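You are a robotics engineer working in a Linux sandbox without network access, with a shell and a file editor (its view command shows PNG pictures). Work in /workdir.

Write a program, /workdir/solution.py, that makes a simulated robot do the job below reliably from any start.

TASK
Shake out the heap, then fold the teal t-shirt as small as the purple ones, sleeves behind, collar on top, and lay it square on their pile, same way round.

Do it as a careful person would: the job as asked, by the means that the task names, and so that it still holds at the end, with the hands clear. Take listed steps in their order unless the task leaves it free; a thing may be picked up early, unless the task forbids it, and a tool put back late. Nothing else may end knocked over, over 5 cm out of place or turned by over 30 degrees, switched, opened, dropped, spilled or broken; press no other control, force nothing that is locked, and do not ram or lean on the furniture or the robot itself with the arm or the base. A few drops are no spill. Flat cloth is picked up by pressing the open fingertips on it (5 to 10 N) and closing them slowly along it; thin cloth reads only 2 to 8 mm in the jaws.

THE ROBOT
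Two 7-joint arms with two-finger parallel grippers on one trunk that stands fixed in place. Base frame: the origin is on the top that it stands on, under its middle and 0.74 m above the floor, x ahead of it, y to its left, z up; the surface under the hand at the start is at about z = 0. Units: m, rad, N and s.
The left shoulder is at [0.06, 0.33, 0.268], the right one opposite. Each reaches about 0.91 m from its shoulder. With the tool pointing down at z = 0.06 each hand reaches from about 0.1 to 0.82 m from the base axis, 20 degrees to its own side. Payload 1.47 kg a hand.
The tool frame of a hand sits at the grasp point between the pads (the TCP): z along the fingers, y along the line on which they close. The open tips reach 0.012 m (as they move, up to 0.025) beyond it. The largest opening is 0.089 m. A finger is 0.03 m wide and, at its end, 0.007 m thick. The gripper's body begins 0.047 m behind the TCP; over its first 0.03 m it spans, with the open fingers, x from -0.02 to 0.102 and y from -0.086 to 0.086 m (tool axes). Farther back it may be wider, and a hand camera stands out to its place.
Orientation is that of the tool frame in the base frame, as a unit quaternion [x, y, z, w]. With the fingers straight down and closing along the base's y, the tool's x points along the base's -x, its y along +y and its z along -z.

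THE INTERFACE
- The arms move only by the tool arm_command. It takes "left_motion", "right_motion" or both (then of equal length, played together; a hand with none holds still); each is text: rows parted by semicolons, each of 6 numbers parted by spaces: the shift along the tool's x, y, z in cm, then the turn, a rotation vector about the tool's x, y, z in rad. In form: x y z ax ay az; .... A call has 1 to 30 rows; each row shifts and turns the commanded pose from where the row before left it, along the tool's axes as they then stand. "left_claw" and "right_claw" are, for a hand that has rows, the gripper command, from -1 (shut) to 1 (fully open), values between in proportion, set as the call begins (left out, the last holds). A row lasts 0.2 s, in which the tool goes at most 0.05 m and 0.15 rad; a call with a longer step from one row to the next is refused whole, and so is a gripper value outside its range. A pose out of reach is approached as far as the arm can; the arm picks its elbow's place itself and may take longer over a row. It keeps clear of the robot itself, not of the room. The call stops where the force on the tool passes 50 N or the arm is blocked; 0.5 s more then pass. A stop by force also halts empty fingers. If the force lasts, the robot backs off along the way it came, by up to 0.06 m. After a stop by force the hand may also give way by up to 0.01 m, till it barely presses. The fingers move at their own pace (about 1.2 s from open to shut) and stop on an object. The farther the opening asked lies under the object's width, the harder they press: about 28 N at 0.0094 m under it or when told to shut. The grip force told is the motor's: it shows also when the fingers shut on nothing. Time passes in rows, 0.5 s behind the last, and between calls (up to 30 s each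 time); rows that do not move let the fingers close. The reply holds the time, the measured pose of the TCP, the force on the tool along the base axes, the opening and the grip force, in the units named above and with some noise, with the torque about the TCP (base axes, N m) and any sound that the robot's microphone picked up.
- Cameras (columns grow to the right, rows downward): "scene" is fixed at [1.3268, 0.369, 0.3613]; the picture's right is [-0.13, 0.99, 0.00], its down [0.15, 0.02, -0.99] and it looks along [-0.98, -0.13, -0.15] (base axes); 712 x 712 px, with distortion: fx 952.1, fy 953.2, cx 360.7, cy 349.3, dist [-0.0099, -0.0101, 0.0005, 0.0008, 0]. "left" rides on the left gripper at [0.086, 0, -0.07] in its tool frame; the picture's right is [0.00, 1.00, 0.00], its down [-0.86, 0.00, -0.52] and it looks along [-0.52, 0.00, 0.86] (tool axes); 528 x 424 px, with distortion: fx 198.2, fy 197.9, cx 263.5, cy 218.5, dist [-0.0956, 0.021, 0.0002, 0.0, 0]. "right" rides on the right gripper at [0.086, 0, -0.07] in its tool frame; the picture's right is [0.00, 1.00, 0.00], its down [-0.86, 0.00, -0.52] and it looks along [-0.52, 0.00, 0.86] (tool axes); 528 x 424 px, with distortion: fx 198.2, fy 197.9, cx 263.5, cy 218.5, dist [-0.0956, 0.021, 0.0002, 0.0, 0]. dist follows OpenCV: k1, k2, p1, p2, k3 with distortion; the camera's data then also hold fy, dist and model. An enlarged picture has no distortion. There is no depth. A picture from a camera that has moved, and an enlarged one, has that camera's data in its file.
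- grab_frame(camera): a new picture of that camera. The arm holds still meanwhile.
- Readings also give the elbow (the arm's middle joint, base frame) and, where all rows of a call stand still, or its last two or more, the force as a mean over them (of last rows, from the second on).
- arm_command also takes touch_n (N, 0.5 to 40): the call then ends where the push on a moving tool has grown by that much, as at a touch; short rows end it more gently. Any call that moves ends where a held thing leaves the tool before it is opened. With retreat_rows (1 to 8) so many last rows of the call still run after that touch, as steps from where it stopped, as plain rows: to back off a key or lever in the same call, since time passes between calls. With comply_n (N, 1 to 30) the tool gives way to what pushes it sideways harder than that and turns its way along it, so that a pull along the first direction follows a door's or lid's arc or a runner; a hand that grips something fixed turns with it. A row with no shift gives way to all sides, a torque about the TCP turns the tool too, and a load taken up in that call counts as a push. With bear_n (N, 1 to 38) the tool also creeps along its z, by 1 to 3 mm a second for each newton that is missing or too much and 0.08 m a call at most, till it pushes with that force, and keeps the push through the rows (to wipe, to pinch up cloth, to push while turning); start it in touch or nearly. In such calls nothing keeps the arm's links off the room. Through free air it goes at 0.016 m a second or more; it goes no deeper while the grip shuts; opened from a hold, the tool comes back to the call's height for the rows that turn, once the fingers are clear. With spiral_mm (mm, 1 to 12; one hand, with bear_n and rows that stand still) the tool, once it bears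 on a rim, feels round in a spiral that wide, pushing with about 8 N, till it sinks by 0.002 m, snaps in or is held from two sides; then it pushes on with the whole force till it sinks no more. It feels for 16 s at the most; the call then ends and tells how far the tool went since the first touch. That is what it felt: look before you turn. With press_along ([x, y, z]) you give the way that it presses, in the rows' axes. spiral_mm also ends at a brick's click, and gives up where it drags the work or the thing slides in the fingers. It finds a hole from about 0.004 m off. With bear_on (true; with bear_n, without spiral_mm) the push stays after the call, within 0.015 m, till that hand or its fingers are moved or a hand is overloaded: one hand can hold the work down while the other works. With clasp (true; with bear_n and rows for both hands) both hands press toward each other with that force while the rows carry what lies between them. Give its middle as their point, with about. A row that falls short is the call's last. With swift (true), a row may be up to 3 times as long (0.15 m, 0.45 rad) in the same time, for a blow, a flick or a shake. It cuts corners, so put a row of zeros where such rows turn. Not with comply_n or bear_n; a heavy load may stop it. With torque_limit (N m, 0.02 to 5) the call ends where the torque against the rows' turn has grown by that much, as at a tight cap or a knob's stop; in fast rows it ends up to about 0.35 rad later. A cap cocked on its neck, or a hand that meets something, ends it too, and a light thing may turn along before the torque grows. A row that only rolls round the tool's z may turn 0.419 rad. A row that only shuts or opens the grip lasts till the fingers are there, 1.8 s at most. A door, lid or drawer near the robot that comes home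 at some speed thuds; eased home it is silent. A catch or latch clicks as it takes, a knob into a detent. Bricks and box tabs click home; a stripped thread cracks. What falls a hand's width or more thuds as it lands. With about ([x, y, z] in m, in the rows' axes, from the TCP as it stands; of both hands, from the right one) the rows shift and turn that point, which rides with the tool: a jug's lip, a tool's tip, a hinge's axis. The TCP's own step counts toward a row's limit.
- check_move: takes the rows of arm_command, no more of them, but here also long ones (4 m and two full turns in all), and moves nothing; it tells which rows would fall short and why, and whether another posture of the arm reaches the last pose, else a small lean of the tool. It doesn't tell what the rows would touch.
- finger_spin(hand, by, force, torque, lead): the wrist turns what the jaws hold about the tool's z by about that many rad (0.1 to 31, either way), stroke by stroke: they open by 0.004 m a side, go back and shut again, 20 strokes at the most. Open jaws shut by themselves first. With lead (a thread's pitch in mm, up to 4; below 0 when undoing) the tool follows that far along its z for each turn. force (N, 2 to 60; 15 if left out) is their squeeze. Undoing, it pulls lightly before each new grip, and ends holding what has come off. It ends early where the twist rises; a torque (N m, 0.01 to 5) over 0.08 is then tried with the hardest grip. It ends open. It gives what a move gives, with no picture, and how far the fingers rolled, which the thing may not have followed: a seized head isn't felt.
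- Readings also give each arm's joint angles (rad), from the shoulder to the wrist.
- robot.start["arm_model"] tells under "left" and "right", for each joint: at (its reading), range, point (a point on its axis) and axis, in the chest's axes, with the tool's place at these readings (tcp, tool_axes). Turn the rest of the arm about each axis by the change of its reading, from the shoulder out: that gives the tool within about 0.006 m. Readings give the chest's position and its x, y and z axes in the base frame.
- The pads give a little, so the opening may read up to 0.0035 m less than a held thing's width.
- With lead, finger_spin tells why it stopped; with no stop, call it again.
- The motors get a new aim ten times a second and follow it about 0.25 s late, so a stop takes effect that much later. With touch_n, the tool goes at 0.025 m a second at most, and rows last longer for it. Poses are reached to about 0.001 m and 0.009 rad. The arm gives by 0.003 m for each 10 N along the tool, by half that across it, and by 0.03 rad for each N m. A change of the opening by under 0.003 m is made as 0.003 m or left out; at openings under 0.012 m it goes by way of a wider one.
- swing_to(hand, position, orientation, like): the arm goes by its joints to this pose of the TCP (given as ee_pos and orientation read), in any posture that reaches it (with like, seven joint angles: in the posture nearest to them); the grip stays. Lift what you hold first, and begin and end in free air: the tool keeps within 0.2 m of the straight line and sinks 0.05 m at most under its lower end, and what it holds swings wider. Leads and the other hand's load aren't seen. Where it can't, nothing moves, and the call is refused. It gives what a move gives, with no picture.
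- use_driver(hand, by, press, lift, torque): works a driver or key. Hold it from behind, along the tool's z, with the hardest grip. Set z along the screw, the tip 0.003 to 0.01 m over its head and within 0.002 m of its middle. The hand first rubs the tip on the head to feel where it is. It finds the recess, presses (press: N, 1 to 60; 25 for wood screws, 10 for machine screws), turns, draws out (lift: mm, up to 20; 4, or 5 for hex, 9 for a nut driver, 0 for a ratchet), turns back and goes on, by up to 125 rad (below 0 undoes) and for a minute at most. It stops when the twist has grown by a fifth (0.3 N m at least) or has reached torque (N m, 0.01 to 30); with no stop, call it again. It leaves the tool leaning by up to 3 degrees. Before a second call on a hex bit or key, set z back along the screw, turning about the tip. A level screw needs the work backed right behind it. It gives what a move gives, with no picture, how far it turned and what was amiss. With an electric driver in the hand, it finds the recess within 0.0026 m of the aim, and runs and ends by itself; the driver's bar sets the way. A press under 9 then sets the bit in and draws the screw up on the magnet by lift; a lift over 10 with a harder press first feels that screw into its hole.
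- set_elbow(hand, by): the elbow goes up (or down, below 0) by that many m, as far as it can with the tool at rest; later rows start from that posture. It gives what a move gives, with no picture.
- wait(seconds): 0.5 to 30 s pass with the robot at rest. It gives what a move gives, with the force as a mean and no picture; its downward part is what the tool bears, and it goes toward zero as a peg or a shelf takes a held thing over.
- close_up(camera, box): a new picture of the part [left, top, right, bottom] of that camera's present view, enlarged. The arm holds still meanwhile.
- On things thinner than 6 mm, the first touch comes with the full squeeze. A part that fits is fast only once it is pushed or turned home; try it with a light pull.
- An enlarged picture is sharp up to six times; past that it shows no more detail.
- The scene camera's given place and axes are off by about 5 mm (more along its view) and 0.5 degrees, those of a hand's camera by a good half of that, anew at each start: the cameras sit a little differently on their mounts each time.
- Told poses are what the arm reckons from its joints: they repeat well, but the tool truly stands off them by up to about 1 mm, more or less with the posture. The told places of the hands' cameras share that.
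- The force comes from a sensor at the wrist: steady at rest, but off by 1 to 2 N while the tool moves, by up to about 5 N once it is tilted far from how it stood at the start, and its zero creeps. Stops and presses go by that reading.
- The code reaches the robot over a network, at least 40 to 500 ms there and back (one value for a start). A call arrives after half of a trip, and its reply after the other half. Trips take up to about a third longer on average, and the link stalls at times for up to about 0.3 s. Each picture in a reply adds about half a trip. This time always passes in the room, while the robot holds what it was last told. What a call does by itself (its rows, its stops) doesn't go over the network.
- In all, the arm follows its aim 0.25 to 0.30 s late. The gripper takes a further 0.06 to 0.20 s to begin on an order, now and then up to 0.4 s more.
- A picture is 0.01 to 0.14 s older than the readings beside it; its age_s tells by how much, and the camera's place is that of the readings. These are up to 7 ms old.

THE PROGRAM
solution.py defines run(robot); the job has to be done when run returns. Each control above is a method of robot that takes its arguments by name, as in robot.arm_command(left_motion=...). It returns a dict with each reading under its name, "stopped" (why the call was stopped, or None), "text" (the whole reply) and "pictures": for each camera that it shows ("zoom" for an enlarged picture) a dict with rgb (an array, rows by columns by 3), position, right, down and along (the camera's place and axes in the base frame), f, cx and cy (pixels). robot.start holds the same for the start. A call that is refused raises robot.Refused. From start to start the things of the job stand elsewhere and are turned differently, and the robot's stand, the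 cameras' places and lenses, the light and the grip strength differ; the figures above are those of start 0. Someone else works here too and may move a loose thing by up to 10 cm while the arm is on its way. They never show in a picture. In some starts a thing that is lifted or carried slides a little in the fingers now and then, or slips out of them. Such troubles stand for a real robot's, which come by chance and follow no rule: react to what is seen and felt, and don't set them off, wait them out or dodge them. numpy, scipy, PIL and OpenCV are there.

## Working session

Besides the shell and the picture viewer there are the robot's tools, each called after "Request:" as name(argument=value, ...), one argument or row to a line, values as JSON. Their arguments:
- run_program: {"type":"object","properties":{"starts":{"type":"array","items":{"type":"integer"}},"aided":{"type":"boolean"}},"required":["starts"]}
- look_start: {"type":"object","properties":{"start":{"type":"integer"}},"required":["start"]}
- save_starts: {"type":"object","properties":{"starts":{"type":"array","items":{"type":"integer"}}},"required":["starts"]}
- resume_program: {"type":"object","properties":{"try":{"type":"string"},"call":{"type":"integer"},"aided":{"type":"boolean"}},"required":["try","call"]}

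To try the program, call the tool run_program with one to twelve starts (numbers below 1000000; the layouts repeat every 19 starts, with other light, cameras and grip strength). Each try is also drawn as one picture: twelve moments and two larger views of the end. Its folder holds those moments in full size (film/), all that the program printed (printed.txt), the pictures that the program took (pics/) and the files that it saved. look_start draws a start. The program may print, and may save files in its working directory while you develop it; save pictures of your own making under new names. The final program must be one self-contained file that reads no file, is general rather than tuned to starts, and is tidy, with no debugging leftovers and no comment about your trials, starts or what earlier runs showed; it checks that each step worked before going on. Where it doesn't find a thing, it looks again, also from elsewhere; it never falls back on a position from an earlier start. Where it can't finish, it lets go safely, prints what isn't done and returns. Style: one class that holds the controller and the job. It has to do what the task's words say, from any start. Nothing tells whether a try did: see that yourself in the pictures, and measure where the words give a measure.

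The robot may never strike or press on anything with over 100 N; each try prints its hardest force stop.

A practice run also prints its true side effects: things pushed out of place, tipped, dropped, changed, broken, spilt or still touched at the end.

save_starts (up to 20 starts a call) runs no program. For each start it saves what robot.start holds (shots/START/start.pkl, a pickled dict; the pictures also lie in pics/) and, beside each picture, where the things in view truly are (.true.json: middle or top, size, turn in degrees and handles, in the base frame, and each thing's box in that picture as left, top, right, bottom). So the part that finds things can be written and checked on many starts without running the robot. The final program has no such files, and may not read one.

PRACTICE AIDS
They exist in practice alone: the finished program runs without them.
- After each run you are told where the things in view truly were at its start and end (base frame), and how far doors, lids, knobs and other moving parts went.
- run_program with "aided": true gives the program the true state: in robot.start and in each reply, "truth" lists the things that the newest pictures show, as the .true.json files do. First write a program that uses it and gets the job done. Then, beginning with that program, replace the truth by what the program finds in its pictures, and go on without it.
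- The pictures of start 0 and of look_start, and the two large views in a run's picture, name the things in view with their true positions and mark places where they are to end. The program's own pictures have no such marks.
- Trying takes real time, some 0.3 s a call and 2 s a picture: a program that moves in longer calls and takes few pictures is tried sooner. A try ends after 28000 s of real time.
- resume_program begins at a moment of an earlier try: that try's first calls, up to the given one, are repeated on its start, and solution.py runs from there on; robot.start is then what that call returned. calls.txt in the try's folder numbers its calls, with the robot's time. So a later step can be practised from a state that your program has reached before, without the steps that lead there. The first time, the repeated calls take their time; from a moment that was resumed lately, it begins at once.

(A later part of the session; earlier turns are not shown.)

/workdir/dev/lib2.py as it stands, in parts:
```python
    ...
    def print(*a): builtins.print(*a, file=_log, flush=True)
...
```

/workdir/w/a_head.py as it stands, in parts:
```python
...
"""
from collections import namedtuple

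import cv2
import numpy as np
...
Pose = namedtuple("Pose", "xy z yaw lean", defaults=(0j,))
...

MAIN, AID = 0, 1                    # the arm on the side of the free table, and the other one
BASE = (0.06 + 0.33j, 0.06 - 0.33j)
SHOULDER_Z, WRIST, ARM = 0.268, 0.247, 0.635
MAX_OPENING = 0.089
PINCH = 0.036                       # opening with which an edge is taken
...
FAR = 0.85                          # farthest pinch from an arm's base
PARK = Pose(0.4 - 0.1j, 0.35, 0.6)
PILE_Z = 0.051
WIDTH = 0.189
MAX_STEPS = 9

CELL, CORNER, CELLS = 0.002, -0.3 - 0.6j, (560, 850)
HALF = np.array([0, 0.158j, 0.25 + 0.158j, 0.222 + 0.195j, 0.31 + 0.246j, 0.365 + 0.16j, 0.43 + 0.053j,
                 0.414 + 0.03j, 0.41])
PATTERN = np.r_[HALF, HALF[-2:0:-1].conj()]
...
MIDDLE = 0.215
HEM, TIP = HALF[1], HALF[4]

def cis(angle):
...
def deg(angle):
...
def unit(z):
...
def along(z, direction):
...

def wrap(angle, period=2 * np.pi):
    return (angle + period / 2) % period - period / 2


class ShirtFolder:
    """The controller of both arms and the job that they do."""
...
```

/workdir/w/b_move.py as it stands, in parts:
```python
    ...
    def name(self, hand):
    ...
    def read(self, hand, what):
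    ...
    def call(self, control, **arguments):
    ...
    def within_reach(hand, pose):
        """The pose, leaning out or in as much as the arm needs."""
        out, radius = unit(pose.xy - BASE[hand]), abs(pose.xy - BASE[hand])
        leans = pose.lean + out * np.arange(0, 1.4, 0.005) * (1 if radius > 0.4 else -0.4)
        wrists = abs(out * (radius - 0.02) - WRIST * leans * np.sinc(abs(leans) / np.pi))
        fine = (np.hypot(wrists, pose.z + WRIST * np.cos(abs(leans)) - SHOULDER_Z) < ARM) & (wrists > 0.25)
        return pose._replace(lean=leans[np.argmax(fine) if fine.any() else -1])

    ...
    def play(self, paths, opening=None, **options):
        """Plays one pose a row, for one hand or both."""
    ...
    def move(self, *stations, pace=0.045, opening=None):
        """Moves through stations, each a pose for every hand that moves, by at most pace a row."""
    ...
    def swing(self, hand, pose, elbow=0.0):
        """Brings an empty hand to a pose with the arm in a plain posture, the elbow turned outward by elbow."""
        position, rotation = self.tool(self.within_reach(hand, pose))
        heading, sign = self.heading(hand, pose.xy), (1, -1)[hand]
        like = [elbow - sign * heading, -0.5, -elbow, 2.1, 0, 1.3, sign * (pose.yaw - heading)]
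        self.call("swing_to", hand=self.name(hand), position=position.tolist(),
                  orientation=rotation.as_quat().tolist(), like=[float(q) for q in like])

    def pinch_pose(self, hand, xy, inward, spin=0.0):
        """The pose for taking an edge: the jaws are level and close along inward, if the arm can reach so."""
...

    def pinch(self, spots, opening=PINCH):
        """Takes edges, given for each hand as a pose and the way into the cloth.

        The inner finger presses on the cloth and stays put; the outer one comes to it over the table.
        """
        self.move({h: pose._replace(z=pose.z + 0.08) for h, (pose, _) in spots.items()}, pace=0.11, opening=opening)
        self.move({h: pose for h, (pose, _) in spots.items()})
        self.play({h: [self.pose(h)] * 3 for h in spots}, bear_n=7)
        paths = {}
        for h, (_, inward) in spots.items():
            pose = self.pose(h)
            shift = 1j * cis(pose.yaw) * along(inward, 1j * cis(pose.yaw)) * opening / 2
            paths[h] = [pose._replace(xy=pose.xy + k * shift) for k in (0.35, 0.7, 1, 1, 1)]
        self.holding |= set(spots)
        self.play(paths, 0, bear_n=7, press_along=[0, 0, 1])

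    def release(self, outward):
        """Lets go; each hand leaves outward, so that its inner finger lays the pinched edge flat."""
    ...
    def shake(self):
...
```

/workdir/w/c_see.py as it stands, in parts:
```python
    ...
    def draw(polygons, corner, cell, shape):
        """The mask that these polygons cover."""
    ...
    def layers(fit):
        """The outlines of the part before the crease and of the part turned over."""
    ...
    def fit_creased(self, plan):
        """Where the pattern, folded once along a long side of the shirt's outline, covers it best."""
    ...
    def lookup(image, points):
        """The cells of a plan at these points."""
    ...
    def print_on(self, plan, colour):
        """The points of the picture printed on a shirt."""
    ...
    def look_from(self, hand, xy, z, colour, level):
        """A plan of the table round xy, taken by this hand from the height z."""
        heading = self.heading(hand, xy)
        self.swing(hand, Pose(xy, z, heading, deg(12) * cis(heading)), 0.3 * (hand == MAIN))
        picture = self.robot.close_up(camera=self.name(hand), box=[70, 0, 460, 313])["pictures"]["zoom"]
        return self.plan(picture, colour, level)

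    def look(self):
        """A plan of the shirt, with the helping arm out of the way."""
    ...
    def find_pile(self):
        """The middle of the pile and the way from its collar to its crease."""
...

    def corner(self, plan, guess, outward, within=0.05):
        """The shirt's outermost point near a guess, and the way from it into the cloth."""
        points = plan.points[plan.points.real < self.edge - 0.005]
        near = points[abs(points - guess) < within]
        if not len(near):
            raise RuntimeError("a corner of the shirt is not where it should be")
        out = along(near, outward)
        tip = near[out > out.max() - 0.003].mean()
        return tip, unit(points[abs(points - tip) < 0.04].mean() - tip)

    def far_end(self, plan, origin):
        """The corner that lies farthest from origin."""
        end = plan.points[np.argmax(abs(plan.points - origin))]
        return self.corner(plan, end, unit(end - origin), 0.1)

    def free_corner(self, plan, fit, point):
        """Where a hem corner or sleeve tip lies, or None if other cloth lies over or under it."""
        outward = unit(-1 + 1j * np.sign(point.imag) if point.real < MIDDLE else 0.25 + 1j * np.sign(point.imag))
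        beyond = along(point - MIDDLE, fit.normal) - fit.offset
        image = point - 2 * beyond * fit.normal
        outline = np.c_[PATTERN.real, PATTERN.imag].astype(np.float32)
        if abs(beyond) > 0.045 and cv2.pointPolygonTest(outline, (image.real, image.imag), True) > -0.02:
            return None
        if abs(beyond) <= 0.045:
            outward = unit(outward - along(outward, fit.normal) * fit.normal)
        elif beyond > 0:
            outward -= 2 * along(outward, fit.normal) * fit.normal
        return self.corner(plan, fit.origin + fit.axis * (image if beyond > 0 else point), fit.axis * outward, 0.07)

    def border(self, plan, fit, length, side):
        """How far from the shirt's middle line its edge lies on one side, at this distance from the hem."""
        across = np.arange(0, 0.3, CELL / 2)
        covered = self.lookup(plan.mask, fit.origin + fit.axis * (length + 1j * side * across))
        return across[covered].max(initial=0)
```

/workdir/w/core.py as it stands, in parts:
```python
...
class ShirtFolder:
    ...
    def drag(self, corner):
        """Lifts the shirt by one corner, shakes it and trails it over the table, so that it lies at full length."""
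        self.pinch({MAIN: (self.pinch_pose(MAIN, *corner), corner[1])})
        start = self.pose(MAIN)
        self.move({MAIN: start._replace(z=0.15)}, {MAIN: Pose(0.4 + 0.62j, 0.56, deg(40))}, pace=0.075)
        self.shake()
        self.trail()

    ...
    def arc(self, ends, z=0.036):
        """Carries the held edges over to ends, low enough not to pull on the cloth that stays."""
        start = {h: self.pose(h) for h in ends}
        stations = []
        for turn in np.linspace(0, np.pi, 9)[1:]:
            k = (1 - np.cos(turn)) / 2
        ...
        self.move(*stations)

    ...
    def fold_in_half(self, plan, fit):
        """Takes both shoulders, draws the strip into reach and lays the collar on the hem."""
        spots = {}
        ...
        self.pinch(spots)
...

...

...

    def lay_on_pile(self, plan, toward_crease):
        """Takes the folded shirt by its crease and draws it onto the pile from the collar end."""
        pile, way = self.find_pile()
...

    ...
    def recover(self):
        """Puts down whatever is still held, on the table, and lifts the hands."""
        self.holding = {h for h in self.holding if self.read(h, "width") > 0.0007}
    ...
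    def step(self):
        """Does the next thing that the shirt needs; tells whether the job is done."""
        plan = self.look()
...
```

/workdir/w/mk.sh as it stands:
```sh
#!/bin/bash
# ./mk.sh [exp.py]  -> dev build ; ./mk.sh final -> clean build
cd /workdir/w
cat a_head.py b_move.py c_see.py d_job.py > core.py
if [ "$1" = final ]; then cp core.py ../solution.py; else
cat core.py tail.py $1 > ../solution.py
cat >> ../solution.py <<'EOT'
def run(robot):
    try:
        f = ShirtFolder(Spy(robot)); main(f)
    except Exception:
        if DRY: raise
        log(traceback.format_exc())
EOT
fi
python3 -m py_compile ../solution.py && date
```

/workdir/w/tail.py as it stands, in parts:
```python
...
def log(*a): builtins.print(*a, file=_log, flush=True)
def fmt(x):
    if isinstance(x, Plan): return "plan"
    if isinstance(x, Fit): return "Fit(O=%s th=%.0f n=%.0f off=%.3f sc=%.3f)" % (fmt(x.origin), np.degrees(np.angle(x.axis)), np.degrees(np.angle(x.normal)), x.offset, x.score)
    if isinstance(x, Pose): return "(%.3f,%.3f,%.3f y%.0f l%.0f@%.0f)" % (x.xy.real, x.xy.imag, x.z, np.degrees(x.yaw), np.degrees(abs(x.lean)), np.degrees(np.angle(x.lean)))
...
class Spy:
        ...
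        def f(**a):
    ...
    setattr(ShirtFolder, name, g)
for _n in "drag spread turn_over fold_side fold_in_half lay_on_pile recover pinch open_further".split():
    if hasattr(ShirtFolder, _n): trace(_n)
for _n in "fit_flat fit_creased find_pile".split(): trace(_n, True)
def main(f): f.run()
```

```bash
cd /workdir/w; python3 - <<'EOF'
import re
def sub(fn, a, b, n=1):
    s=open(fn).read(); assert a in s, (fn, a); open(fn,'w').write(s.replace(a,b) if n==0 else s.replace(a,b,n))
sub('a_head.py','from collections import namedtuple\n','from collections import namedtuple\nfrom contextlib import suppress\n')
sub('a_head.py','''
MAIN, AID = 0, 1''','''# A place on the shirt's edge, the way into the cloth, and the way along the cloth to the other hand.
Grip = namedtuple("Grip", "xy inward toward", defaults=(None,))

MAIN, AID = 0, 1''')
sub('a_head.py','MAX_STEPS = 9','MAX_STEPS = 10')
sub('a_head.py','HEM, TIP = HALF[1], HALF[4]','HEM, CUFF, TIP, SEAM = HALF[1], HALF[3], HALF[4], HALF[5]\nPRINT = 0.24')
sub('a_head.py','''def wrap(angle''','''def on_side(point, side):
    return complex(point.real, side * point.imag)


def wrap(angle''')
sub('b_move.py','& (wrists > 0.25)','& (wrists > 0.2)')
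sub('b_move.py','''        self.move({h: pose._replace(z=pose.z + 0.08) for h, (pose, _) in spots.items()}, pace=0.11, opening=opening)
        self.move({h: pose for h, (pose, _) in spots.items()})
''','''        for h, (pose, _) in sorted(spots.items()):
            self.swing(h, pose._replace(xy=pose.xy - 0.1 * pose.lean, z=pose.z + 0.1), elbow * (h == MAIN))
        self.move({h: pose for h, (pose, _) in spots.items()}, pace=0.03, opening=opening)
''')
sub('b_move.py','def pinch(self, spots, opening=PINCH):','def pinch(self, spots, opening=PINCH, elbow=0.0):')
sub('b_move.py','''        self.call("swing_to", hand=self.name(hand), position=position.tolist(),
                  orientation=rotation.as_quat().tolist(), like=[float(q) for q in like])
''','''        arguments = dict(hand=self.name(hand), position=position.tolist(), orientation=rotation.as_quat().tolist(),
                         like=[float(q) for q in like])
        try:
            self.call("swing_to", **arguments)
        except self.robot.Refused:
            here = self.pose(hand)
            self.move({hand: here._replace(z=here.z + (0.06 if here.z < 0.3 else -0.06))})
            self.call("swing_to", **arguments)
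''')
sub('c_see.py','''        picture = self.robot.close_up''','''        if self.read(hand, "width") < 0.08:
            self.play({hand: [self.pose(hand)]}, MAX_OPENING)
        picture = self.robot.close_up''')
s=open('c_see.py').read(); i=s.index('    def corner(self')
s=s[:i]+'''    def corner(self, plan, guess, outward, within=0.05):
        """The shirt's outermost point near a guess, or None."""
        points = plan.points[plan.points.real < self.edge - 0.005]
        near = points[abs(points - guess) < within]
        if not len(near):
            return None
        out = along(near, outward)
        tip = near[out > out.max() - 0.003].mean()
        inward = unit(points[abs(points - tip) < 0.04].mean() - tip)
        return Grip(tip, inward, inward)

    def far_end(self, plan, origin):
        """The corner that lies farthest from origin."""
        end = plan.points[np.argmax(abs(plan.points - origin))]
        return self.corner(plan, end, unit(end - origin), 0.1)

    @staticmethod
    def covered(fit, point):
        """Whether the crease puts another part of the shirt over or under this point of it."""
        beyond = along(point - MIDDLE, fit.normal) - fit.offset
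        image = point - 2 * beyond * fit.normal
        outline = np.c_[PATTERN.real, PATTERN.imag].astype(np.float32)
        return abs(beyond) > 0.045 and cv2.pointPolygonTest(outline, (image.real, image.imag), True) > -0.01

    def free_corner(self, plan, fit, point):
        """Where a hem corner or sleeve tip lies, or None if other cloth lies over or under it."""
        outward = unit(on_side(-1 + 1j if point.real < MIDDLE else 0.25 + 1j, np.sign(point.imag)))
        beyond = along(point - MIDDLE, fit.normal) - fit.offset
        if self.covered(fit, point):
            return None
        if abs(beyond) <= 0.045:
            outward = unit(outward - along(outward, fit.normal) * fit.normal)
        elif beyond > 0:
            outward -= 2 * along(outward, fit.normal) * fit.normal
        return self.corner(plan, fit.origin + fit.axis * (point - 2 * max(beyond, 0) * fit.normal), fit.axis * outward)

    def border(self, plan, start, outward, within=0.3):
        """The shirt's last point on the way outward from start."""
        way = start + outward * np.arange(0, within, CELL / 2)
        covered = way[self.lookup(plan.mask, way)]
        return covered[-1] if len(covered) else start

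    def edge_grip(self, plan, fit, point, outward, other=0j):
        """The shirt's edge where the pattern has it at this point, for a hold whose other hand is at other."""
        xy = self.border(plan, fit.origin + fit.axis * (point - 0.06 * outward), fit.axis * outward, 0.1)
        return Grip(xy, -fit.axis * outward, fit.axis * unit(other - point))

    def match(self, plan, fit, point):
        """How well pattern and shirt agree round one point of the pattern."""
        disc = (np.indices((80, 80)).T @ [CELL, CELL * 1j]).ravel() - 40 * CELL * (1 + 1j)
        disc = fit.origin + fit.axis * point + disc[abs(disc) < 0.08]
        drawn, mask = (self.lookup(m, disc) for m in (self.draw(self.layers(fit), CORNER, CELL, CELLS), plan.mask))
        return np.count_nonzero(drawn & mask) / max(np.count_nonzero(drawn | mask), 1)
'''
open('c_see.py','w').write(s)
EOF
cat > d_job.py <<'EOF'
    # ---------------------------------------------------------------- opening the heap

    def drag(self, grip):
        """Lifts the shirt by one corner, shakes it and trails it over the table, so that it lies at full length."""
        self.pinch({MAIN: (self.pinch_pose(MAIN, grip.xy, grip.inward), grip.inward)})
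        start = self.pose(MAIN)
        self.move({MAIN: start._replace(z=0.15)}, {MAIN: Pose(0.4 + 0.62j, 0.56, deg(40))}, pace=0.075)
        self.shake()
        way = ((0.38 + 0.78j, 0.52, 50), (0.37 + 0.57j, 0.22, 30), (0.36 + 0.39j, 0.08, 10), (0.35 + 0.3j, 0.04, 0))
        self.move(*({MAIN: Pose(xy, z, deg(yaw))} for xy, z, yaw in way), pace=0.06)
        self.dragged_to = self.pose(MAIN).xy
        self.release({MAIN: -0.025j})

    def spread(self, grips, span, end, angle):
        """Lifts the shirt with both hands, shakes it out and draws it in over the table's edge.

        The helping hand ends at end, with the main hand in the direction angle from it. Both keep their hold.
        """
        up = np.pi / 2
        line = up + wrap(np.angle(grips[MAIN].xy - grips[AID].xy) - up)
        twist = {h: wrap(line + np.pi * (h == MAIN) - np.angle(grip.toward)) for h, grip in grips.items()}
        spin = {h: (line - angle - twist[h]) / 2 - deg(30) * (h == AID) for h in grips}
        self.pinch({h: (self.pinch_pose(h, grip.xy, grip.inward, spin[h]), grip.inward) for h, grip in grips.items()})
        start = {h: self.pose(h) for h in grips}
        gap = abs(start[MAIN].xy - start[AID].xy)

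        def both(xy, z, direction, width=span):
            places = {AID: xy, MAIN: xy + width * cis(direction)}
            yaws = {h: start[h].yaw + twist[h] + direction - line for h in places}
            yaws[AID] = np.clip(yaws[AID], deg(-70), deg(105))
            yaws[MAIN] = np.clip(yaws[MAIN], deg(-95), deg(165))
            return {h: Pose(places[h], z, yaws[h], self.shy(h, places[h])) for h in places}

        hang = 0.48 + 0.3j - 0.5j * span
        self.move({h: pose._replace(xy=pose.xy + 0.04, z=0.12) for h, pose in start.items()},
                  both((start[AID].xy + hang) / 2 + 0.05, 0.3, (line + up) / 2, min(gap, span)),
                  both(hang, 0.52, up), pace=0.075)
        self.shake()
        bow = 0.2j * (angle - up)
        self.move(both(0.64 + 0.22j, 0.38, up), both(0.645 + 0.25j, 0.11, up), pace=0.075)
        self.move(both(0.56 + 1j * (0.25 + end.imag) / 2 + 0.55 * bow, 0.06, up + 0.35 * (angle - up)),
                  both(0.42 + 1j * end.imag + 0.9 * bow, 0.05, up + 0.75 * (angle - up)),
                  both(end + 0.115 + 0.65 * bow, 0.04, angle), both(end, 0.036, angle))

    @staticmethod
    def shy(hand, xy):
        """The lean that keeps a low hand's wrist away from the main arm's shoulder."""
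        to_base = BASE[MAIN] - xy
        return unit(to_base) * np.clip(((0.33, 0.25)[hand] - abs(to_base)) / WRIST, 0, 0.5)

    def let_lie(self):
        """Ends a spread."""
        line = unit(self.pose(MAIN).xy - self.pose(AID).xy)
        self.release({AID: -0.02 * line, MAIN: 0.02 * line})

    @staticmethod
    def can_take(aid, main):
        """Whether the two hands can pinch these places together."""
        return (aid is not None and main is not None
                and abs(aid.xy - BASE[AID]) < FAR and abs(aid.xy - BASE[MAIN]) > 0.15
                and abs(main.xy - BASE[MAIN]) > 0.26 and abs(main.xy - aid.xy) > 0.2
                and main.xy.imag > aid.xy.imag - 0.12)

    def spread_by_shoulder(self, plan, fit, side):
        """Spreads the shirt by one shoulder and the other sleeve, so that the first sleeve unrolls."""
        other = self.free_corner(plan, fit, on_side(TIP, -side))
        for distance in (0.09, 0.02):
            point = TIP + distance * unit(SEAM - TIP)
            grip = self.edge_grip(plan, fit, on_side(point, side), on_side(1j * unit(TIP - SEAM), 1) * -1 if False else
                                  on_side(-1j * unit(TIP - SEAM), side), on_side(TIP, -side))
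            if self.can_take(grip, other):
                axis, hold = cis(deg(-152)), TIP.conjugate() - point
                self.spread({AID: grip, MAIN: other}, abs(hold) - 0.03, 0.29 + 0.27j + axis * (point - TIP),
                            np.angle(axis * hold))
                self.let_lie()
                return True
        return False

    def spread_by_side(self, plan, fit, side):
        """Spreads the shirt by a sleeve and the hem corner below it, and folds that side in."""
        cuff, hem = on_side(TIP + 0.014 * unit(CUFF - TIP), side), on_side(HEM + 0.02, side)
        grips = {AID: self.edge_grip(plan, fit, cuff, on_side(-1j * unit(CUFF - TIP), side), hem),
                 MAIN: self.edge_grip(plan, fit, hem, 1j * side, cuff)}
        if not self.can_take(grips[AID], grips[MAIN]):
            return False
        self.spread(grips, 0.303, 0.185 + 0.262j, deg(113))
        across = cis(deg(39))
        self.arc({AID: self.pose(AID).xy + 0.255 * across, MAIN: self.pose(MAIN).xy + 0.087 * across})
        self.release({AID: 0.015 * across * cis(deg(-30)), MAIN: 0.02 * across})
        return True

    def open_further(self, plan, fit):
        """One step from a heap or a partly open shirt toward one that lies on its face with one side folded."""
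        dragged_to, self.dragged_to = self.dragged_to, None
        if fit.score > 0.85:
            if len(self.print_on(plan, self.is_teal)) > 40:
                side = 1
            elif self.covered(fit, PRINT + 0j):
                side = np.sign(-fit.axis.real)
            else:
                side = -1
            tip, hem = (self.free_corner(plan, fit, on_side(point, side)) for point in (TIP, HEM))
            if tip and hem and self.match(plan, fit, on_side(TIP, side)) > 0.72 and self.spread_by_side(plan, fit, side):
                return
            if self.spread_by_shoulder(plan, fit, side):
                return
            for grip in (tip, hem):
                if grip and abs(grip.xy - BASE[MAIN]) > 0.26:
                    return self.drag(grip)
        if dragged_to is None:
            clear = plan._replace(points=plan.points[abs(plan.points - BASE[MAIN]) > 0.24])
            return self.drag(self.far_end(clear, plan.points.mean()))
        far = self.far_end(plan, dragged_to)
        near = self.far_end(plan, far.xy)
        length = abs(far.xy - near.xy)
        if length > 0.42 and self.can_take(near, far):
            self.spread({AID: near, MAIN: far}, min(length - 0.01, 0.48), 0.235 + 0.26j, deg(95))
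            return self.let_lie()
        return self.drag(far)

    # ---------------------------------------------------------------- folding

    def arc(self, ends, z=0.036):
        """Carries the held edges over to ends, low enough not to pull on the cloth that stays."""
        start = {h: self.pose(h) for h in ends}
        stations = []
        for turn in np.linspace(0, np.pi, 9)[1:]:
            k = (1 - np.cos(turn)) / 2
            places = {h: p.xy + k * (ends[h] - p.xy) for h, p in start.items()}
            stations.append({h: Pose(places[h],
                                     p.z + k * (z - p.z) + (0.4 * abs(ends[h] - p.xy) + 0.01) * np.sin(turn),
                                     p.yaw, self.shy(h, places[h]) * (len(ends) > 1)) for h, p in start.items()})
        self.move(*stations)

    def fold_far_side(self, plan, fit, length, spin):
        """Folds the far side in by its edge at this distance from the hem."""
        inward, middle = -1j * fit.axis, fit.origin + fit.axis * length
        xy = self.border(plan, middle, -inward)
        held = abs(xy - middle) if length > MIDDLE else HEM.imag
        self.pinch({MAIN: (self.pinch_pose(MAIN, xy, inward, spin), inward)})
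        self.arc({MAIN: middle - inward * (WIDTH + PINCH / 2 + 0.004 - held)})
        self.release({MAIN: 0.02 * inward})

    def fold_in_half(self, plan, fit):
        """Takes both shoulders, draws the strip into reach and lays the collar on the hem."""
        spots = {}
        for h, side in ((AID, -1), (MAIN, 1)):
            grip = self.corner(plan, fit.origin + fit.axis * (0.4 + 0.5j * side * WIDTH), fit.axis * cis(side * deg(62)))
            inward = -fit.axis * cis(side * deg(40))
            spots[h] = self.pinch_pose(h, grip.xy, inward, deg(-60 if h == AID else 60)), inward
        self.pinch(spots, elbow=1.0)
        start = {h: self.pose(h) for h in spots}
        middle = (start[MAIN].xy + start[AID].xy) / 2
        length = along(middle - fit.origin, fit.axis)
        half = abs(start[MAIN].xy - start[AID].xy) / 2 + 0.002
        pull = (0.535 - (fit.origin + fit.axis * (MIDDLE + 0.5j * WIDTH)).real) / fit.axis.real

        def both(forward, z):
            places = {h: middle + fit.axis * (forward - length + 1j * side * half) for h, side in ((AID, -1), (MAIN, 1))}
            return {h: Pose(xy, z, start[h].yaw, self.shy(h, xy) * (h == AID)) for h, xy in places.items()}

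        self.move(both(length + 0.02, 0.07), both(length + pull - 0.03, 0.13))
        self.move(*(both(pull + forward, z) for forward, z in
                    ((0.29, 0.18), (0.19, 0.19), (0.11, 0.15), (0.06, 0.09), (0.04, 0.045))))
        self.release({h: -0.025 * fit.axis for h in spots})

    def lay_on_pile(self, plan, toward_crease):
        """Takes the folded shirt by its crease and draws it onto the pile from the collar end."""
        pile, way = self.find_pile()
        self.swing(AID, PARK)
        middle, size, angle = cv2.minAreaRect(np.c_[plan.points.real, plan.points.imag].astype(np.float32))
        axis = toward_crease * cis(wrap(deg(angle) - np.angle(toward_crease), np.pi / 2))
        half, spots = 0.07, {}
        for h, side in ((AID, -1), (MAIN, 1)):
            xy = self.border(plan, complex(*middle) + 1j * side * half * axis, axis) - 0.004 * axis
            pose = self.pinch_pose(h, xy, -axis, deg(-20 if h == AID else 60))
            spots[h] = pose._replace(lean=pose.lean + (h == AID) * deg(15) * 1j * axis), -axis
        self.pinch(spots, 0.045, 1.0)
        start = {h: self.pose(h) for h in spots}
        here = (start[MAIN].xy + start[AID].xy) / 2

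        def both(xy, z, direction, lean=0.0):
            return {h: Pose(xy + 1j * side * half * direction, z, start[h].yaw + np.angle(direction / axis),
                            direction * (lean + (h == AID) * deg(15) * 1j)) for h, side in ((AID, -1), (MAIN, 1))}

        self.move(both(here - 0.02 * axis, 0.1, axis), both(here - 0.08 * axis, 0.22, axis),
                  both(here - 0.1 * axis, 0.33, axis), both(pile + 0.02 * way, 0.33, way))
        self.move(both(pile - 0.15 * way, 0.32, way), both(pile - 0.15 * way, 0.245, way))
        self.move(*(both(pile + forward * way, PILE_Z + z, way, lean) for forward, z, lean in
                    ((-0.08, 0.17, 0), (-0.01, 0.115, -0.15), (0.05, 0.07, -0.3), (0.095, 0.036, -0.4))))
        self.release({h: 0.025 * way for h in spots})

    # ---------------------------------------------------------------- the job

    def recover(self):
        """Puts down whatever is still held, on the table, and lifts the hands."""
        self.holding = {h for h in self.holding if self.read(h, "width") > 0.0007}
        if self.holding:
            with suppress(RuntimeError, self.robot.Refused):
                poses = {h: self.pose(h) for h in self.holding}
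                back = min(0.36 - max(p.xy.real for p in poses.values()), 0)
                self.move({h: p._replace(xy=p.xy + back, z=max(p.z, 0.1)) for h, p in poses.items()},
                          {h: p._replace(xy=p.xy + back, z=0.1) for h, p in poses.items()})
        self.holding = set()
        for h in (AID, MAIN):
            with suppress(RuntimeError, self.robot.Refused):
                pose = self.pose(h)
                self.play({h: [pose]}, 0.03)
                self.move({h: pose._replace(xy=pose.xy + 0.04, z=max(pose.z, 0.16))})

    def step(self):
        """Does the next thing that the shirt needs; tells whether the job is done."""
        plan = self.look()
        fit = self.fit_creased(plan)
        if (fit.score > 0.88 and abs(wrap(np.angle(fit.axis) + deg(52))) < deg(15) and abs(fit.normal + 1j) < 0.25
                and abs(fit.offset - WIDTH / 2) < 0.025 and len(self.print_on(plan, self.is_teal)) < 40):
            self.fold_far_side(plan, fit, 0.28, deg(-20))
            self.fold_far_side(self.look(), fit, 0.02, deg(20))
            self.fold_in_half(self.look(), fit)
            self.lay_on_pile(self.look(), fit.axis)
            return True
        self.open_further(plan, fit)
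        return False

    def run(self):
        for _ in range(MAX_STEPS):
            try:
                if self.step():
                    break
            except (RuntimeError, self.robot.Refused):
                self.recover()
        self.swing(MAIN, Pose(0.35 + 0.6j, 0.35, deg(40)))
        self.find_pile()


def run(robot):
    ShirtFolder(robot).run()


EOF
python3 - <<'EOF'
s=open('/workdir/w/d_job.py').read()
s=s.replace('''            grip = self.edge_grip(plan, fit, on_side(point, side), on_side(1j * unit(TIP - SEAM), 1) * -1 if False else
                                  on_side(-1j * unit(TIP - SEAM), side), on_side(TIP, -side))
''','''            grip = self.edge_grip(plan, fit, on_side(point, side), on_side(-1j * unit(TIP - SEAM), side),
                                  on_side(TIP, -side))
''')
open('/workdir/w/d_job.py','w').write(s)
s=open('/workdir/w/tail.py').read()
s=s.replace('"drag spread turn_over fold_side fold_in_half lay_on_pile recover pinch open_further"','"drag spread fold_far_side fold_in_half lay_on_pile recover pinch spread_by_side spread_by_shoulder"').replace('"fit_flat fit_creased find_pile"','"fit_creased find_pile match"')
s=s.replace('''def main(f): f.run()''','''_po = ShirtFolder.print_on
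def _po2(self, *a):
    r = _po(self, *a); log("= print", len(r)); return r
ShirtFolder.print_on = _po2
def main(f): f.run()''')
s=s.replace('if isinstance(x, Plan): return "plan"','if isinstance(x, Plan): return "plan"\n    if isinstance(x, Grip): return "G(%s in%.0f)" % (fmt(x.xy), np.degrees(np.angle(x.inward)))')
open('/workdir/w/tail.py','w').write(s)
import numpy as np
TIP=0.31+0.246j;SEAM=0.365+0.16j;CUFF=0.222+0.195j
print(-1j*(TIP-SEAM)/abs(TIP-SEAM), -1j*(CUFF-TIP)/abs(CUFF-TIP))
EOF
cd /workdir; w/mk.sh; python3 w/fake.py 0 runs/016_start2/v_0[1-4].pkl runs/014_start0/v_h0.pkl 2>&1 | cut -c1-150
```

```text
(0.8424492602913456+0.5387756897212094j) (-0.5014237824134795+0.8652018206350236j)
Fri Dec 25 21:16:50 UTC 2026
  #1 t=2.0/0 swi r p=[ 0.4  -0.1   0.35] F=[0. 0. 0.] w=0.0888 e=[ 0.05 -0.34  0.57] q=[ 0.6 -0.2 -0.   1.9  0.   1.4 -0. ]
  #2 t=4.0/0 swi l p=[0.32 0.5  0.45] F=[0. 0. 0.] w=0.0888 e=[-0.08  0.3   0.53] q=[-0.3 -0.7 -0.2  2.  -0.1  1.6  0.1]
  #3 PIC v_01 left 
= fit_creased Fit(O=(0.307,0.533) th=-48 n=90 off=0.000 sc=0.595)
> drag [G((0.407,0.330) in137)] 
> pinch [{0:[(0.407,0.330,0.033 y47 l0@0) (-0.731,0.682)]}] 
  #4 t=6.0/0 swi l p=[0.407 0.33  0.133] F=[0. 0. 0.] w=0.0888 e=[0.03 0.33 0.56] q=[-0.  -0.3 -0.   2.6 -0.   0.8  0.8]
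  #5 t=7.5/0 arm l p=[0.407 0.33  0.033] F=[0. 0. 0.] w=0.0360 e=[0.12 0.33 0.56] q=[-0.   0.  -0.   2.7  0.   0.4  0.8]
  #6 t=8.7/0 arm l p=[0.407 0.33  0.033] F=[0. 0. 0.] w=0.0360 e=[0.12 0.33 0.56] q=[-0.   0.  -0.   2.7  0.   0.4  0.8]
  #7 t=10.3/0 arm l p=[0.394 0.342 0.033] F=[0. 0. 0.] w=0.0030 e=[0.11 0.33 0.56] q=[-0.  -0.  -0.   2.7 -0.   0.4  0.8]
  #8 t=13.6/0 arm l p=[0.4  0.62 0.56] F=[0. 0. 0.] w=0.0030 e=[0.06 0.35 0.56] q=[-0.2 -0.1 -0.4  1.3 -0.1  1.7  0. ]
  #9 t=15.2/0 arm l p=[0.4  0.62 0.56] F=[0. 0. 0.] w=0.0030 e=[0.06 0.35 0.56] q=[-0.1 -0.1 -0.5  1.3 -0.1  1.7  0.1]
  #10 t=19.1/0 arm l p=[0.35 0.3  0.04] F=[0. 0. 0.] w=0.0030 e=[0.06 0.34 0.57] q=[ 0.3 -0.2 -0.2  2.9 -0.1  0.4  0.2]
  #11 t=20.0/0 arm l p=[0.35 0.3  0.04] F=[0. 0. 0.] w=0.0250 e=[0.06 0.34 0.57] q=[ 0.3 -0.2 -0.2  2.9 -0.1  0.4  0.2]
  #12 t=21.2/0 arm l p=[0.35  0.275 0.13 ] F=[0. 0. 0.] w=0.0250 e=[-0.02  0.36  0.55] q=[ 0.3 -0.5 -0.1  2.8 -0.1  0.8  0.2]
  #13 t=23.2/0 swi l p=[0.32 0.5  0.45] F=[0. 0. 0.] w=0.0250 e=[-0.08  0.3   0.53] q=[-0.3 -0.7 -0.2  2.  -0.1  1.6  0.1]
      !!!! [left rows 1 minelbowx -0.11 err 0.000 dq 0.00]
  #14 t=24.1/0 arm l p=[0.32 0.5  0.45] F=[0. 0. 0.] w=0.0890 e=[-0.08  0.3   0.53] q=[-0.3 -0.7 -0.2  2.  -0.1  1.6  0.1]
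  #15 PIC v_02 left 
= fit_creased Fit(O=(0.492,0.699) th=-103 n=90 off=-0.000 sc=0.773)
> spread [{1:G((0.336,0.292) in69) 0:G((0.441,0.735) in-117)} 0.446 (0.235,0.260) 1.658] 
> pinch [{1:[(0.336,0.292,0.033 y-21 l1@-21) (0.365,0.931)] 0:[(0.441,0.735,0.033 y-27 l0@0) (-0.461,-0.887)]}] 
  #16 t=26.1/1 swi l p=[0.441 0.735 0.133] F=[0. 0. 0.] w=0.0890 e=[0.17 0.45 0.52] q=[-0.8  0.4 -0.   1.8  0.   0.9 -1.3]
  #17 t=28.1/1 swi r p=[0.334 0.292 0.133] F=[0. 0. 0.] w=0.0888 e=[ 0.15 -0.12  0.46] q=[ 1.2  0.7  0.   1.3 -0.   0.9  1.5]
  #18 t=29.5/1 arm l p=[0.441 0.735 0.033] F=[0. 0. 0.] w=0.0360 e=[0.2  0.47 0.49] q=[-0.8  0.6 -0.   1.9  0.   0.7 -1.3]
  #18 t=29.5/1 arm r p=[0.336 0.292 0.033] F=[0. 0. 0.] w=0.0360 e=[ 0.16 -0.09  0.42] q=[ 1.2  0.9  0.   1.3 -0.   0.8  1.5]
  #19 t=30.8/1 arm l p=[0.441 0.735 0.033] F=[0. 0. 0.] w=0.0360 e=[0.2  0.47 0.49] q=[-0.8  0.6 -0.   1.9  0.   0.7 -1.3]
  #19 t=30.8/1 arm r p=[0.336 0.292 0.033] F=[0. 0. 0.] w=0.0360 e=[ 0.16 -0.09  0.42] q=[ 1.2  0.9  0.   1.3 -0.   0.8  1.5]
  #20 t=32.4/1 arm l p=[0.432 0.719 0.033] F=[0. 0. 0.] w=0.0030 e=[0.19 0.47 0.5 ] q=[-0.8  0.5  0.   2.  -0.   0.7 -1.3]
  #20 t=32.4/1 arm r p=[0.343 0.308 0.033] F=[0. 0. 0.] w=0.0030 e=[ 0.17 -0.08  0.4 ] q=[ 1.2  0.9  0.   1.2 -0.   0.9  1.5]
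  #21 t=35.1/1 arm l p=[0.48  0.523 0.52 ] F=[0. 0. 0.] w=0.0030 e=[0.1  0.35 0.56] q=[-0.5 -0.   0.1  1.3  0.   1.7 -0.4]
  #21 t=35.1/1 arm r p=[0.48  0.077 0.52 ] F=[0. 0. 0.] w=0.0030 e=[ 0.11 -0.29  0.56] q=[0.8 0.  0.  1.4 0.  1.2 0.8]
  #22 t=36.7/1 arm l p=[0.48  0.523 0.52 ] F=[0. 0. 0.] w=0.0030 e=[0.1  0.35 0.56] q=[-0.6 -0.   0.1  1.3  0.   1.7 -0.4]
  #22 t=36.7/1 arm r p=[0.48  0.077 0.52 ] F=[0. 0. 0.] w=0.0030 e=[ 0.11 -0.28  0.56] q=[ 0.8  0.  -0.1  1.4  0.   1.2  0.8]
  #23 t=39.0/1 arm l p=[0.645 0.696 0.11 ] F=[0. 0. 0.] w=0.0030 e=[0.26 0.46 0.45] q=[-0.6  0.8  0.1  1.3 -0.1  0.9 -0.5]
  #23 t=39.0/1 arm r p=[0.645 0.25  0.11 ] F=[0. 0. 0.] w=0.0030 e=[ 0.25 -0.13  0.38] q=[ 0.8  1.  -0.   1.2  0.1  0.2  0.7]
  #24 t=42.0/1 arm l p=[0.196 0.704 0.036] F=[0. 0. 0.] w=0.0030 e=[0.1  0.42 0.55] q=[-1.1  0.1 -0.1  2.5  0.   0.5 -1.2]
  #24 t=42.0/1 arm r p=[0.235 0.26  0.036] F=[0. 0. 0.] w=0.0030 e=[ 0.16 -0.12  0.45] q=[1.1 0.7 0.1 1.6 0.2 0.8 1. ]
  #25 t=42.9/1 arm l p=[0.196 0.704 0.036] F=[0. 0. 0.] w=0.0250 e=[0.1  0.42 0.55] q=[-1.1  0.1 -0.1  2.5  0.   0.5 -1.2]
  #25 t=42.9/1 arm r p=[0.235 0.26  0.036] F=[0. 0. 0.] w=0.0250 e=[ 0.16 -0.12  0.45] q=[1.1 0.7 0.1 1.6 0.2 0.8 1. ]
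  #26 t=44.1/1 arm l p=[0.194 0.724 0.126] F=[0. 0. 0.] w=0.0250 e=[0.07 0.37 0.56] q=[-1.1 -0.  -0.1  2.4 -0.   0.8 -1.2]
  #26 t=44.1/1 arm r p=[0.248 0.235 0.126] F=[0. 0. 0.] w=0.0250 e=[ 0.15 -0.16  0.49] q=[1.1 0.5 0.1 1.6 0.2 1.  1. ]
  #27 t=46.1/1 swi r p=[ 0.4  -0.1   0.35] F=[0. 0. 0.] w=0.0250 e=[ 0.05 -0.34  0.57] q=[ 0.6 -0.2 -0.   1.9  0.   1.4 -0. ]
  #28 t=48.1/1 swi l p=[0.32 0.5  0.45] F=[0. 0. 0.] w=0.0250 e=[-0.08  0.3   0.53] q=[-0.3 -0.7 -0.2  2.  -0.1  1.6  0.1]
      !!!! [left rows 1 minelbowx -0.11 err 0.000 dq 0.00]
  #29 t=49.0/1 arm l p=[0.32 0.5  0.45] F=[0. 0. 0.] w=0.0890 e=[-0.08  0.3   0.53] q=[-0.3 -0.7 -0.2  2.  -0.1  1.6  0.1]
  #30 PIC v_03 left 
= fit_creased Fit(O=(0.082,0.607) th=-37 n=-137 off=0.049 sc=0.905)
= print 0
> spread_by_shoulder [plan Fit(O=(0.082,0.607) th=-37 n=-137 off=0.049 sc=0.905) -1.000] 
> spread [{1:G((0.259,0.268) in110) 0:G((0.482,0.615) in-136)} 0.389 (0.212,0.314) 1.943] 
> pinch [{1:[(0.259,0.268,0.033 y20 l0@0) (-0.344,0.939)] 0:[(0.482,0.615,0.033 y-46 l0@0) (-0.724,-0.690)]}] 
  #31 t=51.0/1 swi l p=[0.482 0.615 0.133] F=[0. 0. 0.] w=0.0890 e=[0.16 0.4  0.54] q=[-0.6  0.2 -0.   2.   0.   0.9 -1.4]
  #32 t=53.0/1 swi r p=[0.259 0.268 0.133] F=[0. 0. 0.] w=0.0250 e=[ 0.13 -0.13  0.47] q=[ 1.3  0.6 -0.   1.4  0.   1.1  0.9]
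  #33 t=54.4/1 arm l p=[0.482 0.615 0.033] F=[0. 0. 0.] w=0.0360 e=[0.2  0.43 0.51] q=[-0.6  0.4 -0.   2.1  0.   0.6 -1.4]
  #33 t=54.4/1 arm r p=[0.259 0.268 0.033] F=[0. 0. 0.] w=0.0360 e=[ 0.14 -0.1   0.44] q=[ 1.3  0.8 -0.   1.5  0.   0.9  0.9]
  #34 t=55.7/1 arm l p=[0.482 0.615 0.033] F=[0. 0. 0.] w=0.0360 e=[0.2  0.43 0.51] q=[-0.6  0.4 -0.   2.1  0.   0.6 -1.4]
  #34 t=55.7/1 arm r p=[0.259 0.268 0.033] F=[0. 0. 0.] w=0.0360 e=[ 0.14 -0.1   0.44] q=[ 1.3  0.8 -0.   1.5  0.   0.9  0.9]
  #35 t=57.3/1 arm l p=[0.469 0.603 0.033] F=[0. 0. 0.] w=0.0030 e=[0.19 0.42 0.52] q=[-0.6  0.4  0.   2.2 -0.   0.6 -1.4]
  #35 t=57.3/1 arm r p=[0.252 0.285 0.033] F=[0. 0. 0.] w=0.0030 e=[ 0.13 -0.09  0.43] q=[ 1.3  0.8  0.   1.4 -0.   0.9  0.9]
  #36 t=60.0/1 arm l p=[0.48  0.494 0.52 ] F=[0. 0. 0.] w=0.0030 e=[0.1  0.35 0.56] q=[-0.4 -0.   0.   1.2  0.   1.8 -0.4]
  #36 t=60.0/1 arm r p=[0.48  0.106 0.52 ] F=[0. 0. 0.] w=0.0030 e=[ 0.11 -0.28  0.56] q=[ 0.8  0.1 -0.   1.4  0.   1.1 -0.1]
  #37 t=61.6/1 arm l p=[0.48  0.494 0.52 ] F=[0. 0. 0.] w=0.0030 e=[0.1  0.35 0.56] q=[-0.4 -0.   0.1  1.2  0.   1.8 -0.4]
  #37 t=61.6/1 arm r p=[0.48  0.105 0.52 ] F=[0. 0. 0.] w=0.0030 e=[ 0.11 -0.28  0.56] q=[ 0.9  0.1 -0.1  1.4  0.   1.1 -0.1]
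  #38 t=63.9/1 arm l p=[0.645 0.639 0.11 ] F=[0. 0. 0.] w=0.0030 e=[0.27 0.44 0.45] q=[-0.5  0.7  0.   1.3 -0.   1.  -0.5]
  #38 t=63.9/1 arm r p=[0.645 0.25  0.11 ] F=[0. 0. 0.] w=0.0030 e=[ 0.25 -0.13  0.38] q=[ 0.8  1.  -0.1  1.2  0.1  0.2 -0.2]
  #39 t=67.7/1 arm l p=[0.07  0.676 0.036] F=[0. 0. 0.] w=0.0030 e=[0.06 0.39 0.56] q=[-1.2  0.  -0.4  2.7  0.   0.4 -1.2]
  #39 t=67.7/1 arm r p=[0.212 0.314 0.036] F=[0. 0. 0.] w=0.0030 e=[ 0.17 -0.09  0.41] q=[ 1.1  0.9  0.2  1.3  0.3  0.9 -0.2]
  #40 t=68.5/1 arm l p=[0.07  0.676 0.036] F=[0. 0. 0.] w=0.0250 e=[0.06 0.39 0.56] q=[-1.2  0.  -0.4  2.7  0.   0.4 -1.2]
  #40 t=68.5/1 arm r p=[0.212 0.314 0.036] F=[0. 0. 0.] w=0.0250 e=[ 0.17 -0.09  0.41] q=[ 1.1  0.9  0.2  1.3  0.3  0.9 -0.2]
  #41 t=69.8/1 arm l p=[0.063 0.695 0.126] F=[0. 0. 0.] w=0.0250 e=[0.04 0.33 0.56] q=[-1.2 -0.2 -0.4  2.6 -0.1  0.8 -1.1]
  #41 t=69.8/1 arm r p=[0.237 0.288 0.126] F=[0. 0. 0.] w=0.0250 e=[ 0.17 -0.13  0.46] q=[ 1.   0.7  0.2  1.4  0.3  1.1 -0.2]
  #42 t=71.8/1 swi r p=[ 0.4  -0.1   0.35] F=[0. 0. 0.] w=0.0250 e=[ 0.05 -0.34  0.57] q=[ 0.6 -0.2 -0.   1.9  0.   1.4 -0. ]
  #43 t=73.8/1 swi l p=[0.32 0.5  0.45] F=[0. 0. 0.] w=0.0250 e=[-0.08  0.3   0.53] q=[-0.3 -0.7 -0.2  2.  -0.1  1.6  0.1]
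      !!!! [left rows 1 minelbowx -0.11 err 0.000 dq 0.00]
  #44 t=74.6/1 arm l p=[0.32 0.5  0.45] F=[0. 0. 0.] w=0.0890 e=[-0.08  0.3   0.53] q=[-0.3 -0.7 -0.2  2.  -0.1  1.6  0.1]
  #45 PIC v_04 left 
= fit_creased Fit(O=(0.514,0.564) th=-171 n=-6 off=0.137 sc=0.915)
= print 666
= match 0.390
> spread_by_shoulder [plan Fit(O=(0.514,0.564) th=-171 n=-6 off=0.137 sc=0.915) 1] 
> spread [{1:G((0.277,0.328) in41) 0:G((0.159,0.731) in-63)} 0.445 (0.273,0.280) 2.037] 
> pinch [{1:[(0.282,0.332,0.033 y100 l10@100) (0.750,0.662)] 0:[(0.159,0.731,0.033 y27 l0@0) (0.454,-0.891)]}] 
  #46 t=76.6/1 swi l p=[0.159 0.731 0.133] F=[0. 0. 0.] w=0.0890 e=[0.07 0.37 0.56] q=[-1.3 -0.1 -0.   2.4  0.   0.8 -0.9]
  #47 t=78.6/1 swi r p=[0.285 0.314 0.133] F=[0. 0. 0.] w=0.0250 e=[ 0.14 -0.11  0.46] q=[ 1.2  0.7 -0.   1.3  0.1  0.9 -0.6]
  #48 t=80.1/1 arm l p=[0.159 0.731 0.033] F=[0. 0. 0.] w=0.0360 e=[0.09 0.43 0.55] q=[-1.3  0.2 -0.   2.5  0.   0.5 -0.9]
  #48 t=80.1/1 arm r p=[0.282 0.332 0.033] F=[0. 0. 0.] w=0.0360 e=[ 0.15 -0.08  0.41] q=[ 1.2  0.9 -0.   1.3  0.1  0.7 -0.6]
  #49 t=81.3/1 arm l p=[0.159 0.731 0.033] F=[0. 0. 0.] w=0.0360 e=[0.09 0.43 0.55] q=[-1.3  0.2 -0.   2.5  0.   0.5 -0.9]
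  #49 t=81.3/1 arm r p=[0.282 0.332 0.033] F=[0. 0. 0.] w=0.0360 e=[ 0.15 -0.08  0.41] q=[ 1.2  0.9 -0.   1.3  0.1  0.7 -0.6]
  #50 t=83.0/1 arm l p=[0.167 0.715 0.033] F=[0. 0. 0.] w=0.0030 e=[0.09 0.42 0.55] q=[-1.3  0.2  0.   2.5 -0.   0.5 -0.8]
  #50 t=83.0/1 arm r p=[0.297 0.335 0.033] F=[0. 0. 0.] w=0.0030 e=[ 0.15 -0.08  0.4 ] q=[ 1.2  0.9 -0.   1.3  0.1  0.8 -0.6]
  #51 t=85.7/1 arm l p=[0.48  0.523 0.52 ] F=[0. 0. 0.] w=0.0030 e=[0.1  0.35 0.56] q=[-0.9 -0.   0.5  1.3  0.   1.7 -0.4]
  #51 t=85.7/1 arm r p=[0.48  0.077 0.52 ] F=[0. 0. 0.] w=0.0030 e=[ 0.11 -0.28  0.56] q=[ 0.9  0.  -0.2  1.4  0.   1.2 -0.9]
  #52 t=87.3/1 arm l p=[0.48  0.523 0.52 ] F=[0. 0. 0.] w=0.0030 e=[0.1  0.34 0.56] q=[-1.1 -0.   0.6  1.3  0.   1.7 -0.4]
  #52 t=87.3/1 arm r p=[0.48  0.077 0.52 ] F=[0. 0. 0.] w=0.0030 e=[ 0.1  -0.28  0.56] q=[ 1.   0.  -0.3  1.4  0.   1.2 -0.9]
  #53 t=89.6/1 arm l p=[0.645 0.695 0.11 ] F=[0. 0. 0.] w=0.0030 e=[0.23 0.51 0.43] q=[-0.9  0.8  0.5  1.3 -0.4  0.9 -0.3]
  #53 t=89.6/1 arm r p=[0.645 0.25  0.11 ] F=[0. 0. 0.] w=0.0030 e=[ 0.24 -0.12  0.38] q=[ 0.9  1.  -0.1  1.2  0.3  0.2 -1. ]
  #54 t=93.4/1 arm l p=[0.073 0.678 0.036] F=[0. 0. 0.] w=0.0030 e=[0.06 0.39 0.56] q=[-1.9  0.   0.4  2.7 -0.   0.4 -1.1]
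  #54 t=93.4/1 arm r p=[0.273 0.28  0.036] F=[0. 0. 0.] w=0.0030 e=[ 0.14 -0.09  0.42] q=[ 1.3  0.8 -0.1  1.4  0.3  1.  -0.8]
  #55 t=94.2/1 arm l p=[0.073 0.678 0.036] F=[0. 0. 0.] w=0.0250 e=[0.06 0.39 0.56] q=[-1.9  0.   0.4  2.7 -0.   0.4 -1.1]
  #55 t=94.2/1 arm r p=[0.273 0.28  0.036] F=[0. 0. 0.] w=0.0250 e=[ 0.14 -0.09  0.42] q=[ 1.3  0.8 -0.1  1.4  0.3  1.  -0.8]
  #56 t=95.5/1 arm l p=[0.063 0.695 0.126] F=[0. 0. 0.] w=0.0250 e=[0.08 0.33 0.56] q=[-1.9 -0.2  0.4  2.6  0.1  0.8 -1.2]
  #56 t=95.5/1 arm r p=[0.288 0.26  0.126] F=[0. 0. 0.] w=0.0250 e=[ 0.13 -0.12  0.46] q=[ 1.3  0.7 -0.1  1.4  0.2  1.1 -0.8]
  #57 t=97.5/1 swi r p=[ 0.4  -0.1   0.35] F=[0. 0. 0.] w=0.0250 e=[ 0.05 -0.34  0.57] q=[ 0.6 -0.2 -0.   1.9  0.   1.4 -0. ]
  #58 t=99.5/1 swi l p=[0.32 0.5  0.45] F=[0. 0. 0.] w=0.0250 e=[-0.08  0.3   0.53] q=[-0.3 -0.7 -0.2  2.  -0.1  1.6  0.1]
      !!!! [left rows 1 minelbowx -0.11 err 0.000 dq 0.00]
  #59 t=100.3/1 arm l p=[0.32 0.5  0.45] F=[0. 0. 0.] w=0.0890 e=[-0.08  0.3   0.53] q=[-0.3 -0.7 -0.2  2.  -0.1  1.6  0.1]
  #60 PIC v_05 left 
= fit_creased Fit(O=(0.171,0.666) th=-60 n=-81 off=0.055 sc=0.926)
= print 0
> spread_by_shoulder [plan Fit(O=(0.171,0.666) th=-60 n=-81 off=0.055 sc=0.926) -1.000] 
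> drag [G((0.184,0.673) in-62)] 
> pinch [{0:[(0.184,0.673,0.033 y28 l0@0) (0.476,-0.879)]}] 
  #61 t=102.3/1 swi l p=[0.184 0.672 0.133] F=[0. 0. 0.] w=0.0890 e=[0.06 0.32 0.57] q=[-1.2 -0.2 -0.   2.6 -0.   0.8 -0.7]
  #62 t=103.8/1 arm l p=[0.184 0.672 0.033] F=[0. 0. 0.] w=0.0360 e=[0.08 0.4  0.56] q=[-1.2  0.1 -0.   2.6  0.   0.4 -0.7]
  #63 t=105.0/1 arm l p=[0.184 0.672 0.033] F=[0. 0. 0.] w=0.0360 e=[0.08 0.4  0.56] q=[-1.2  0.1 -0.   2.6  0.   0.4 -0.7]
  #64 t=106.7/1 arm l p=[0.193 0.657 0.033] F=[0. 0. 0.] w=0.0030 e=[0.08 0.39 0.56] q=[-1.2  0.   0.   2.7 -0.   0.4 -0.7]
  #65 t=110.0/1 arm l p=[0.4  0.62 0.56] F=[0. 0. 0.] w=0.0030 e=[0.08 0.33 0.56] q=[-1.1 -0.1  0.3  1.3  0.1  1.7 -0. ]
  #66 t=111.6/1 arm l p=[0.4  0.62 0.56] F=[0. 0. 0.] w=0.0030 e=[0.08 0.33 0.56] q=[-1.2 -0.1  0.4  1.3  0.1  1.7 -0.1]
  #67 t=115.5/1 arm l p=[0.35 0.3  0.04] F=[0. 0. 0.] w=0.0030 e=[0.06 0.27 0.56] q=[-0.7 -0.2  0.9  2.9  0.4  0.5 -0.2]
  #68 t=116.3/1 arm l p=[0.35 0.3  0.04] F=[0. 0. 0.] w=0.0250 e=[0.06 0.27 0.56] q=[-0.7 -0.2  0.9  2.9  0.4  0.5 -0.2]
  #69 t=117.5/2 arm l p=[0.35  0.275 0.13 ] F=[0. 0. 0.] w=0.0250 e=[-0.04  0.23  0.53] q=[-0.5 -0.6  0.7  2.8  0.5  0.9 -0.2]
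  #70 t=119.5/2 swi l p=[0.32 0.5  0.45] F=[0. 0. 0.] w=0.0250 e=[-0.08  0.3   0.53] q=[-0.3 -0.7 -0.2  2.  -0.1  1.6  0.1]
      !!!! [left rows 1 minelbowx -0.11 err 0.000 dq 0.00]
  #71 t=120.4/2 arm l p=[0.32 0.5  0.45] F=[0. 0. 0.] w=0.0890 e=[-0.08  0.3   0.53] q=[-0.3 -0.7 -0.2  2.  -0.1  1.6  0.1]
out of pictures
```

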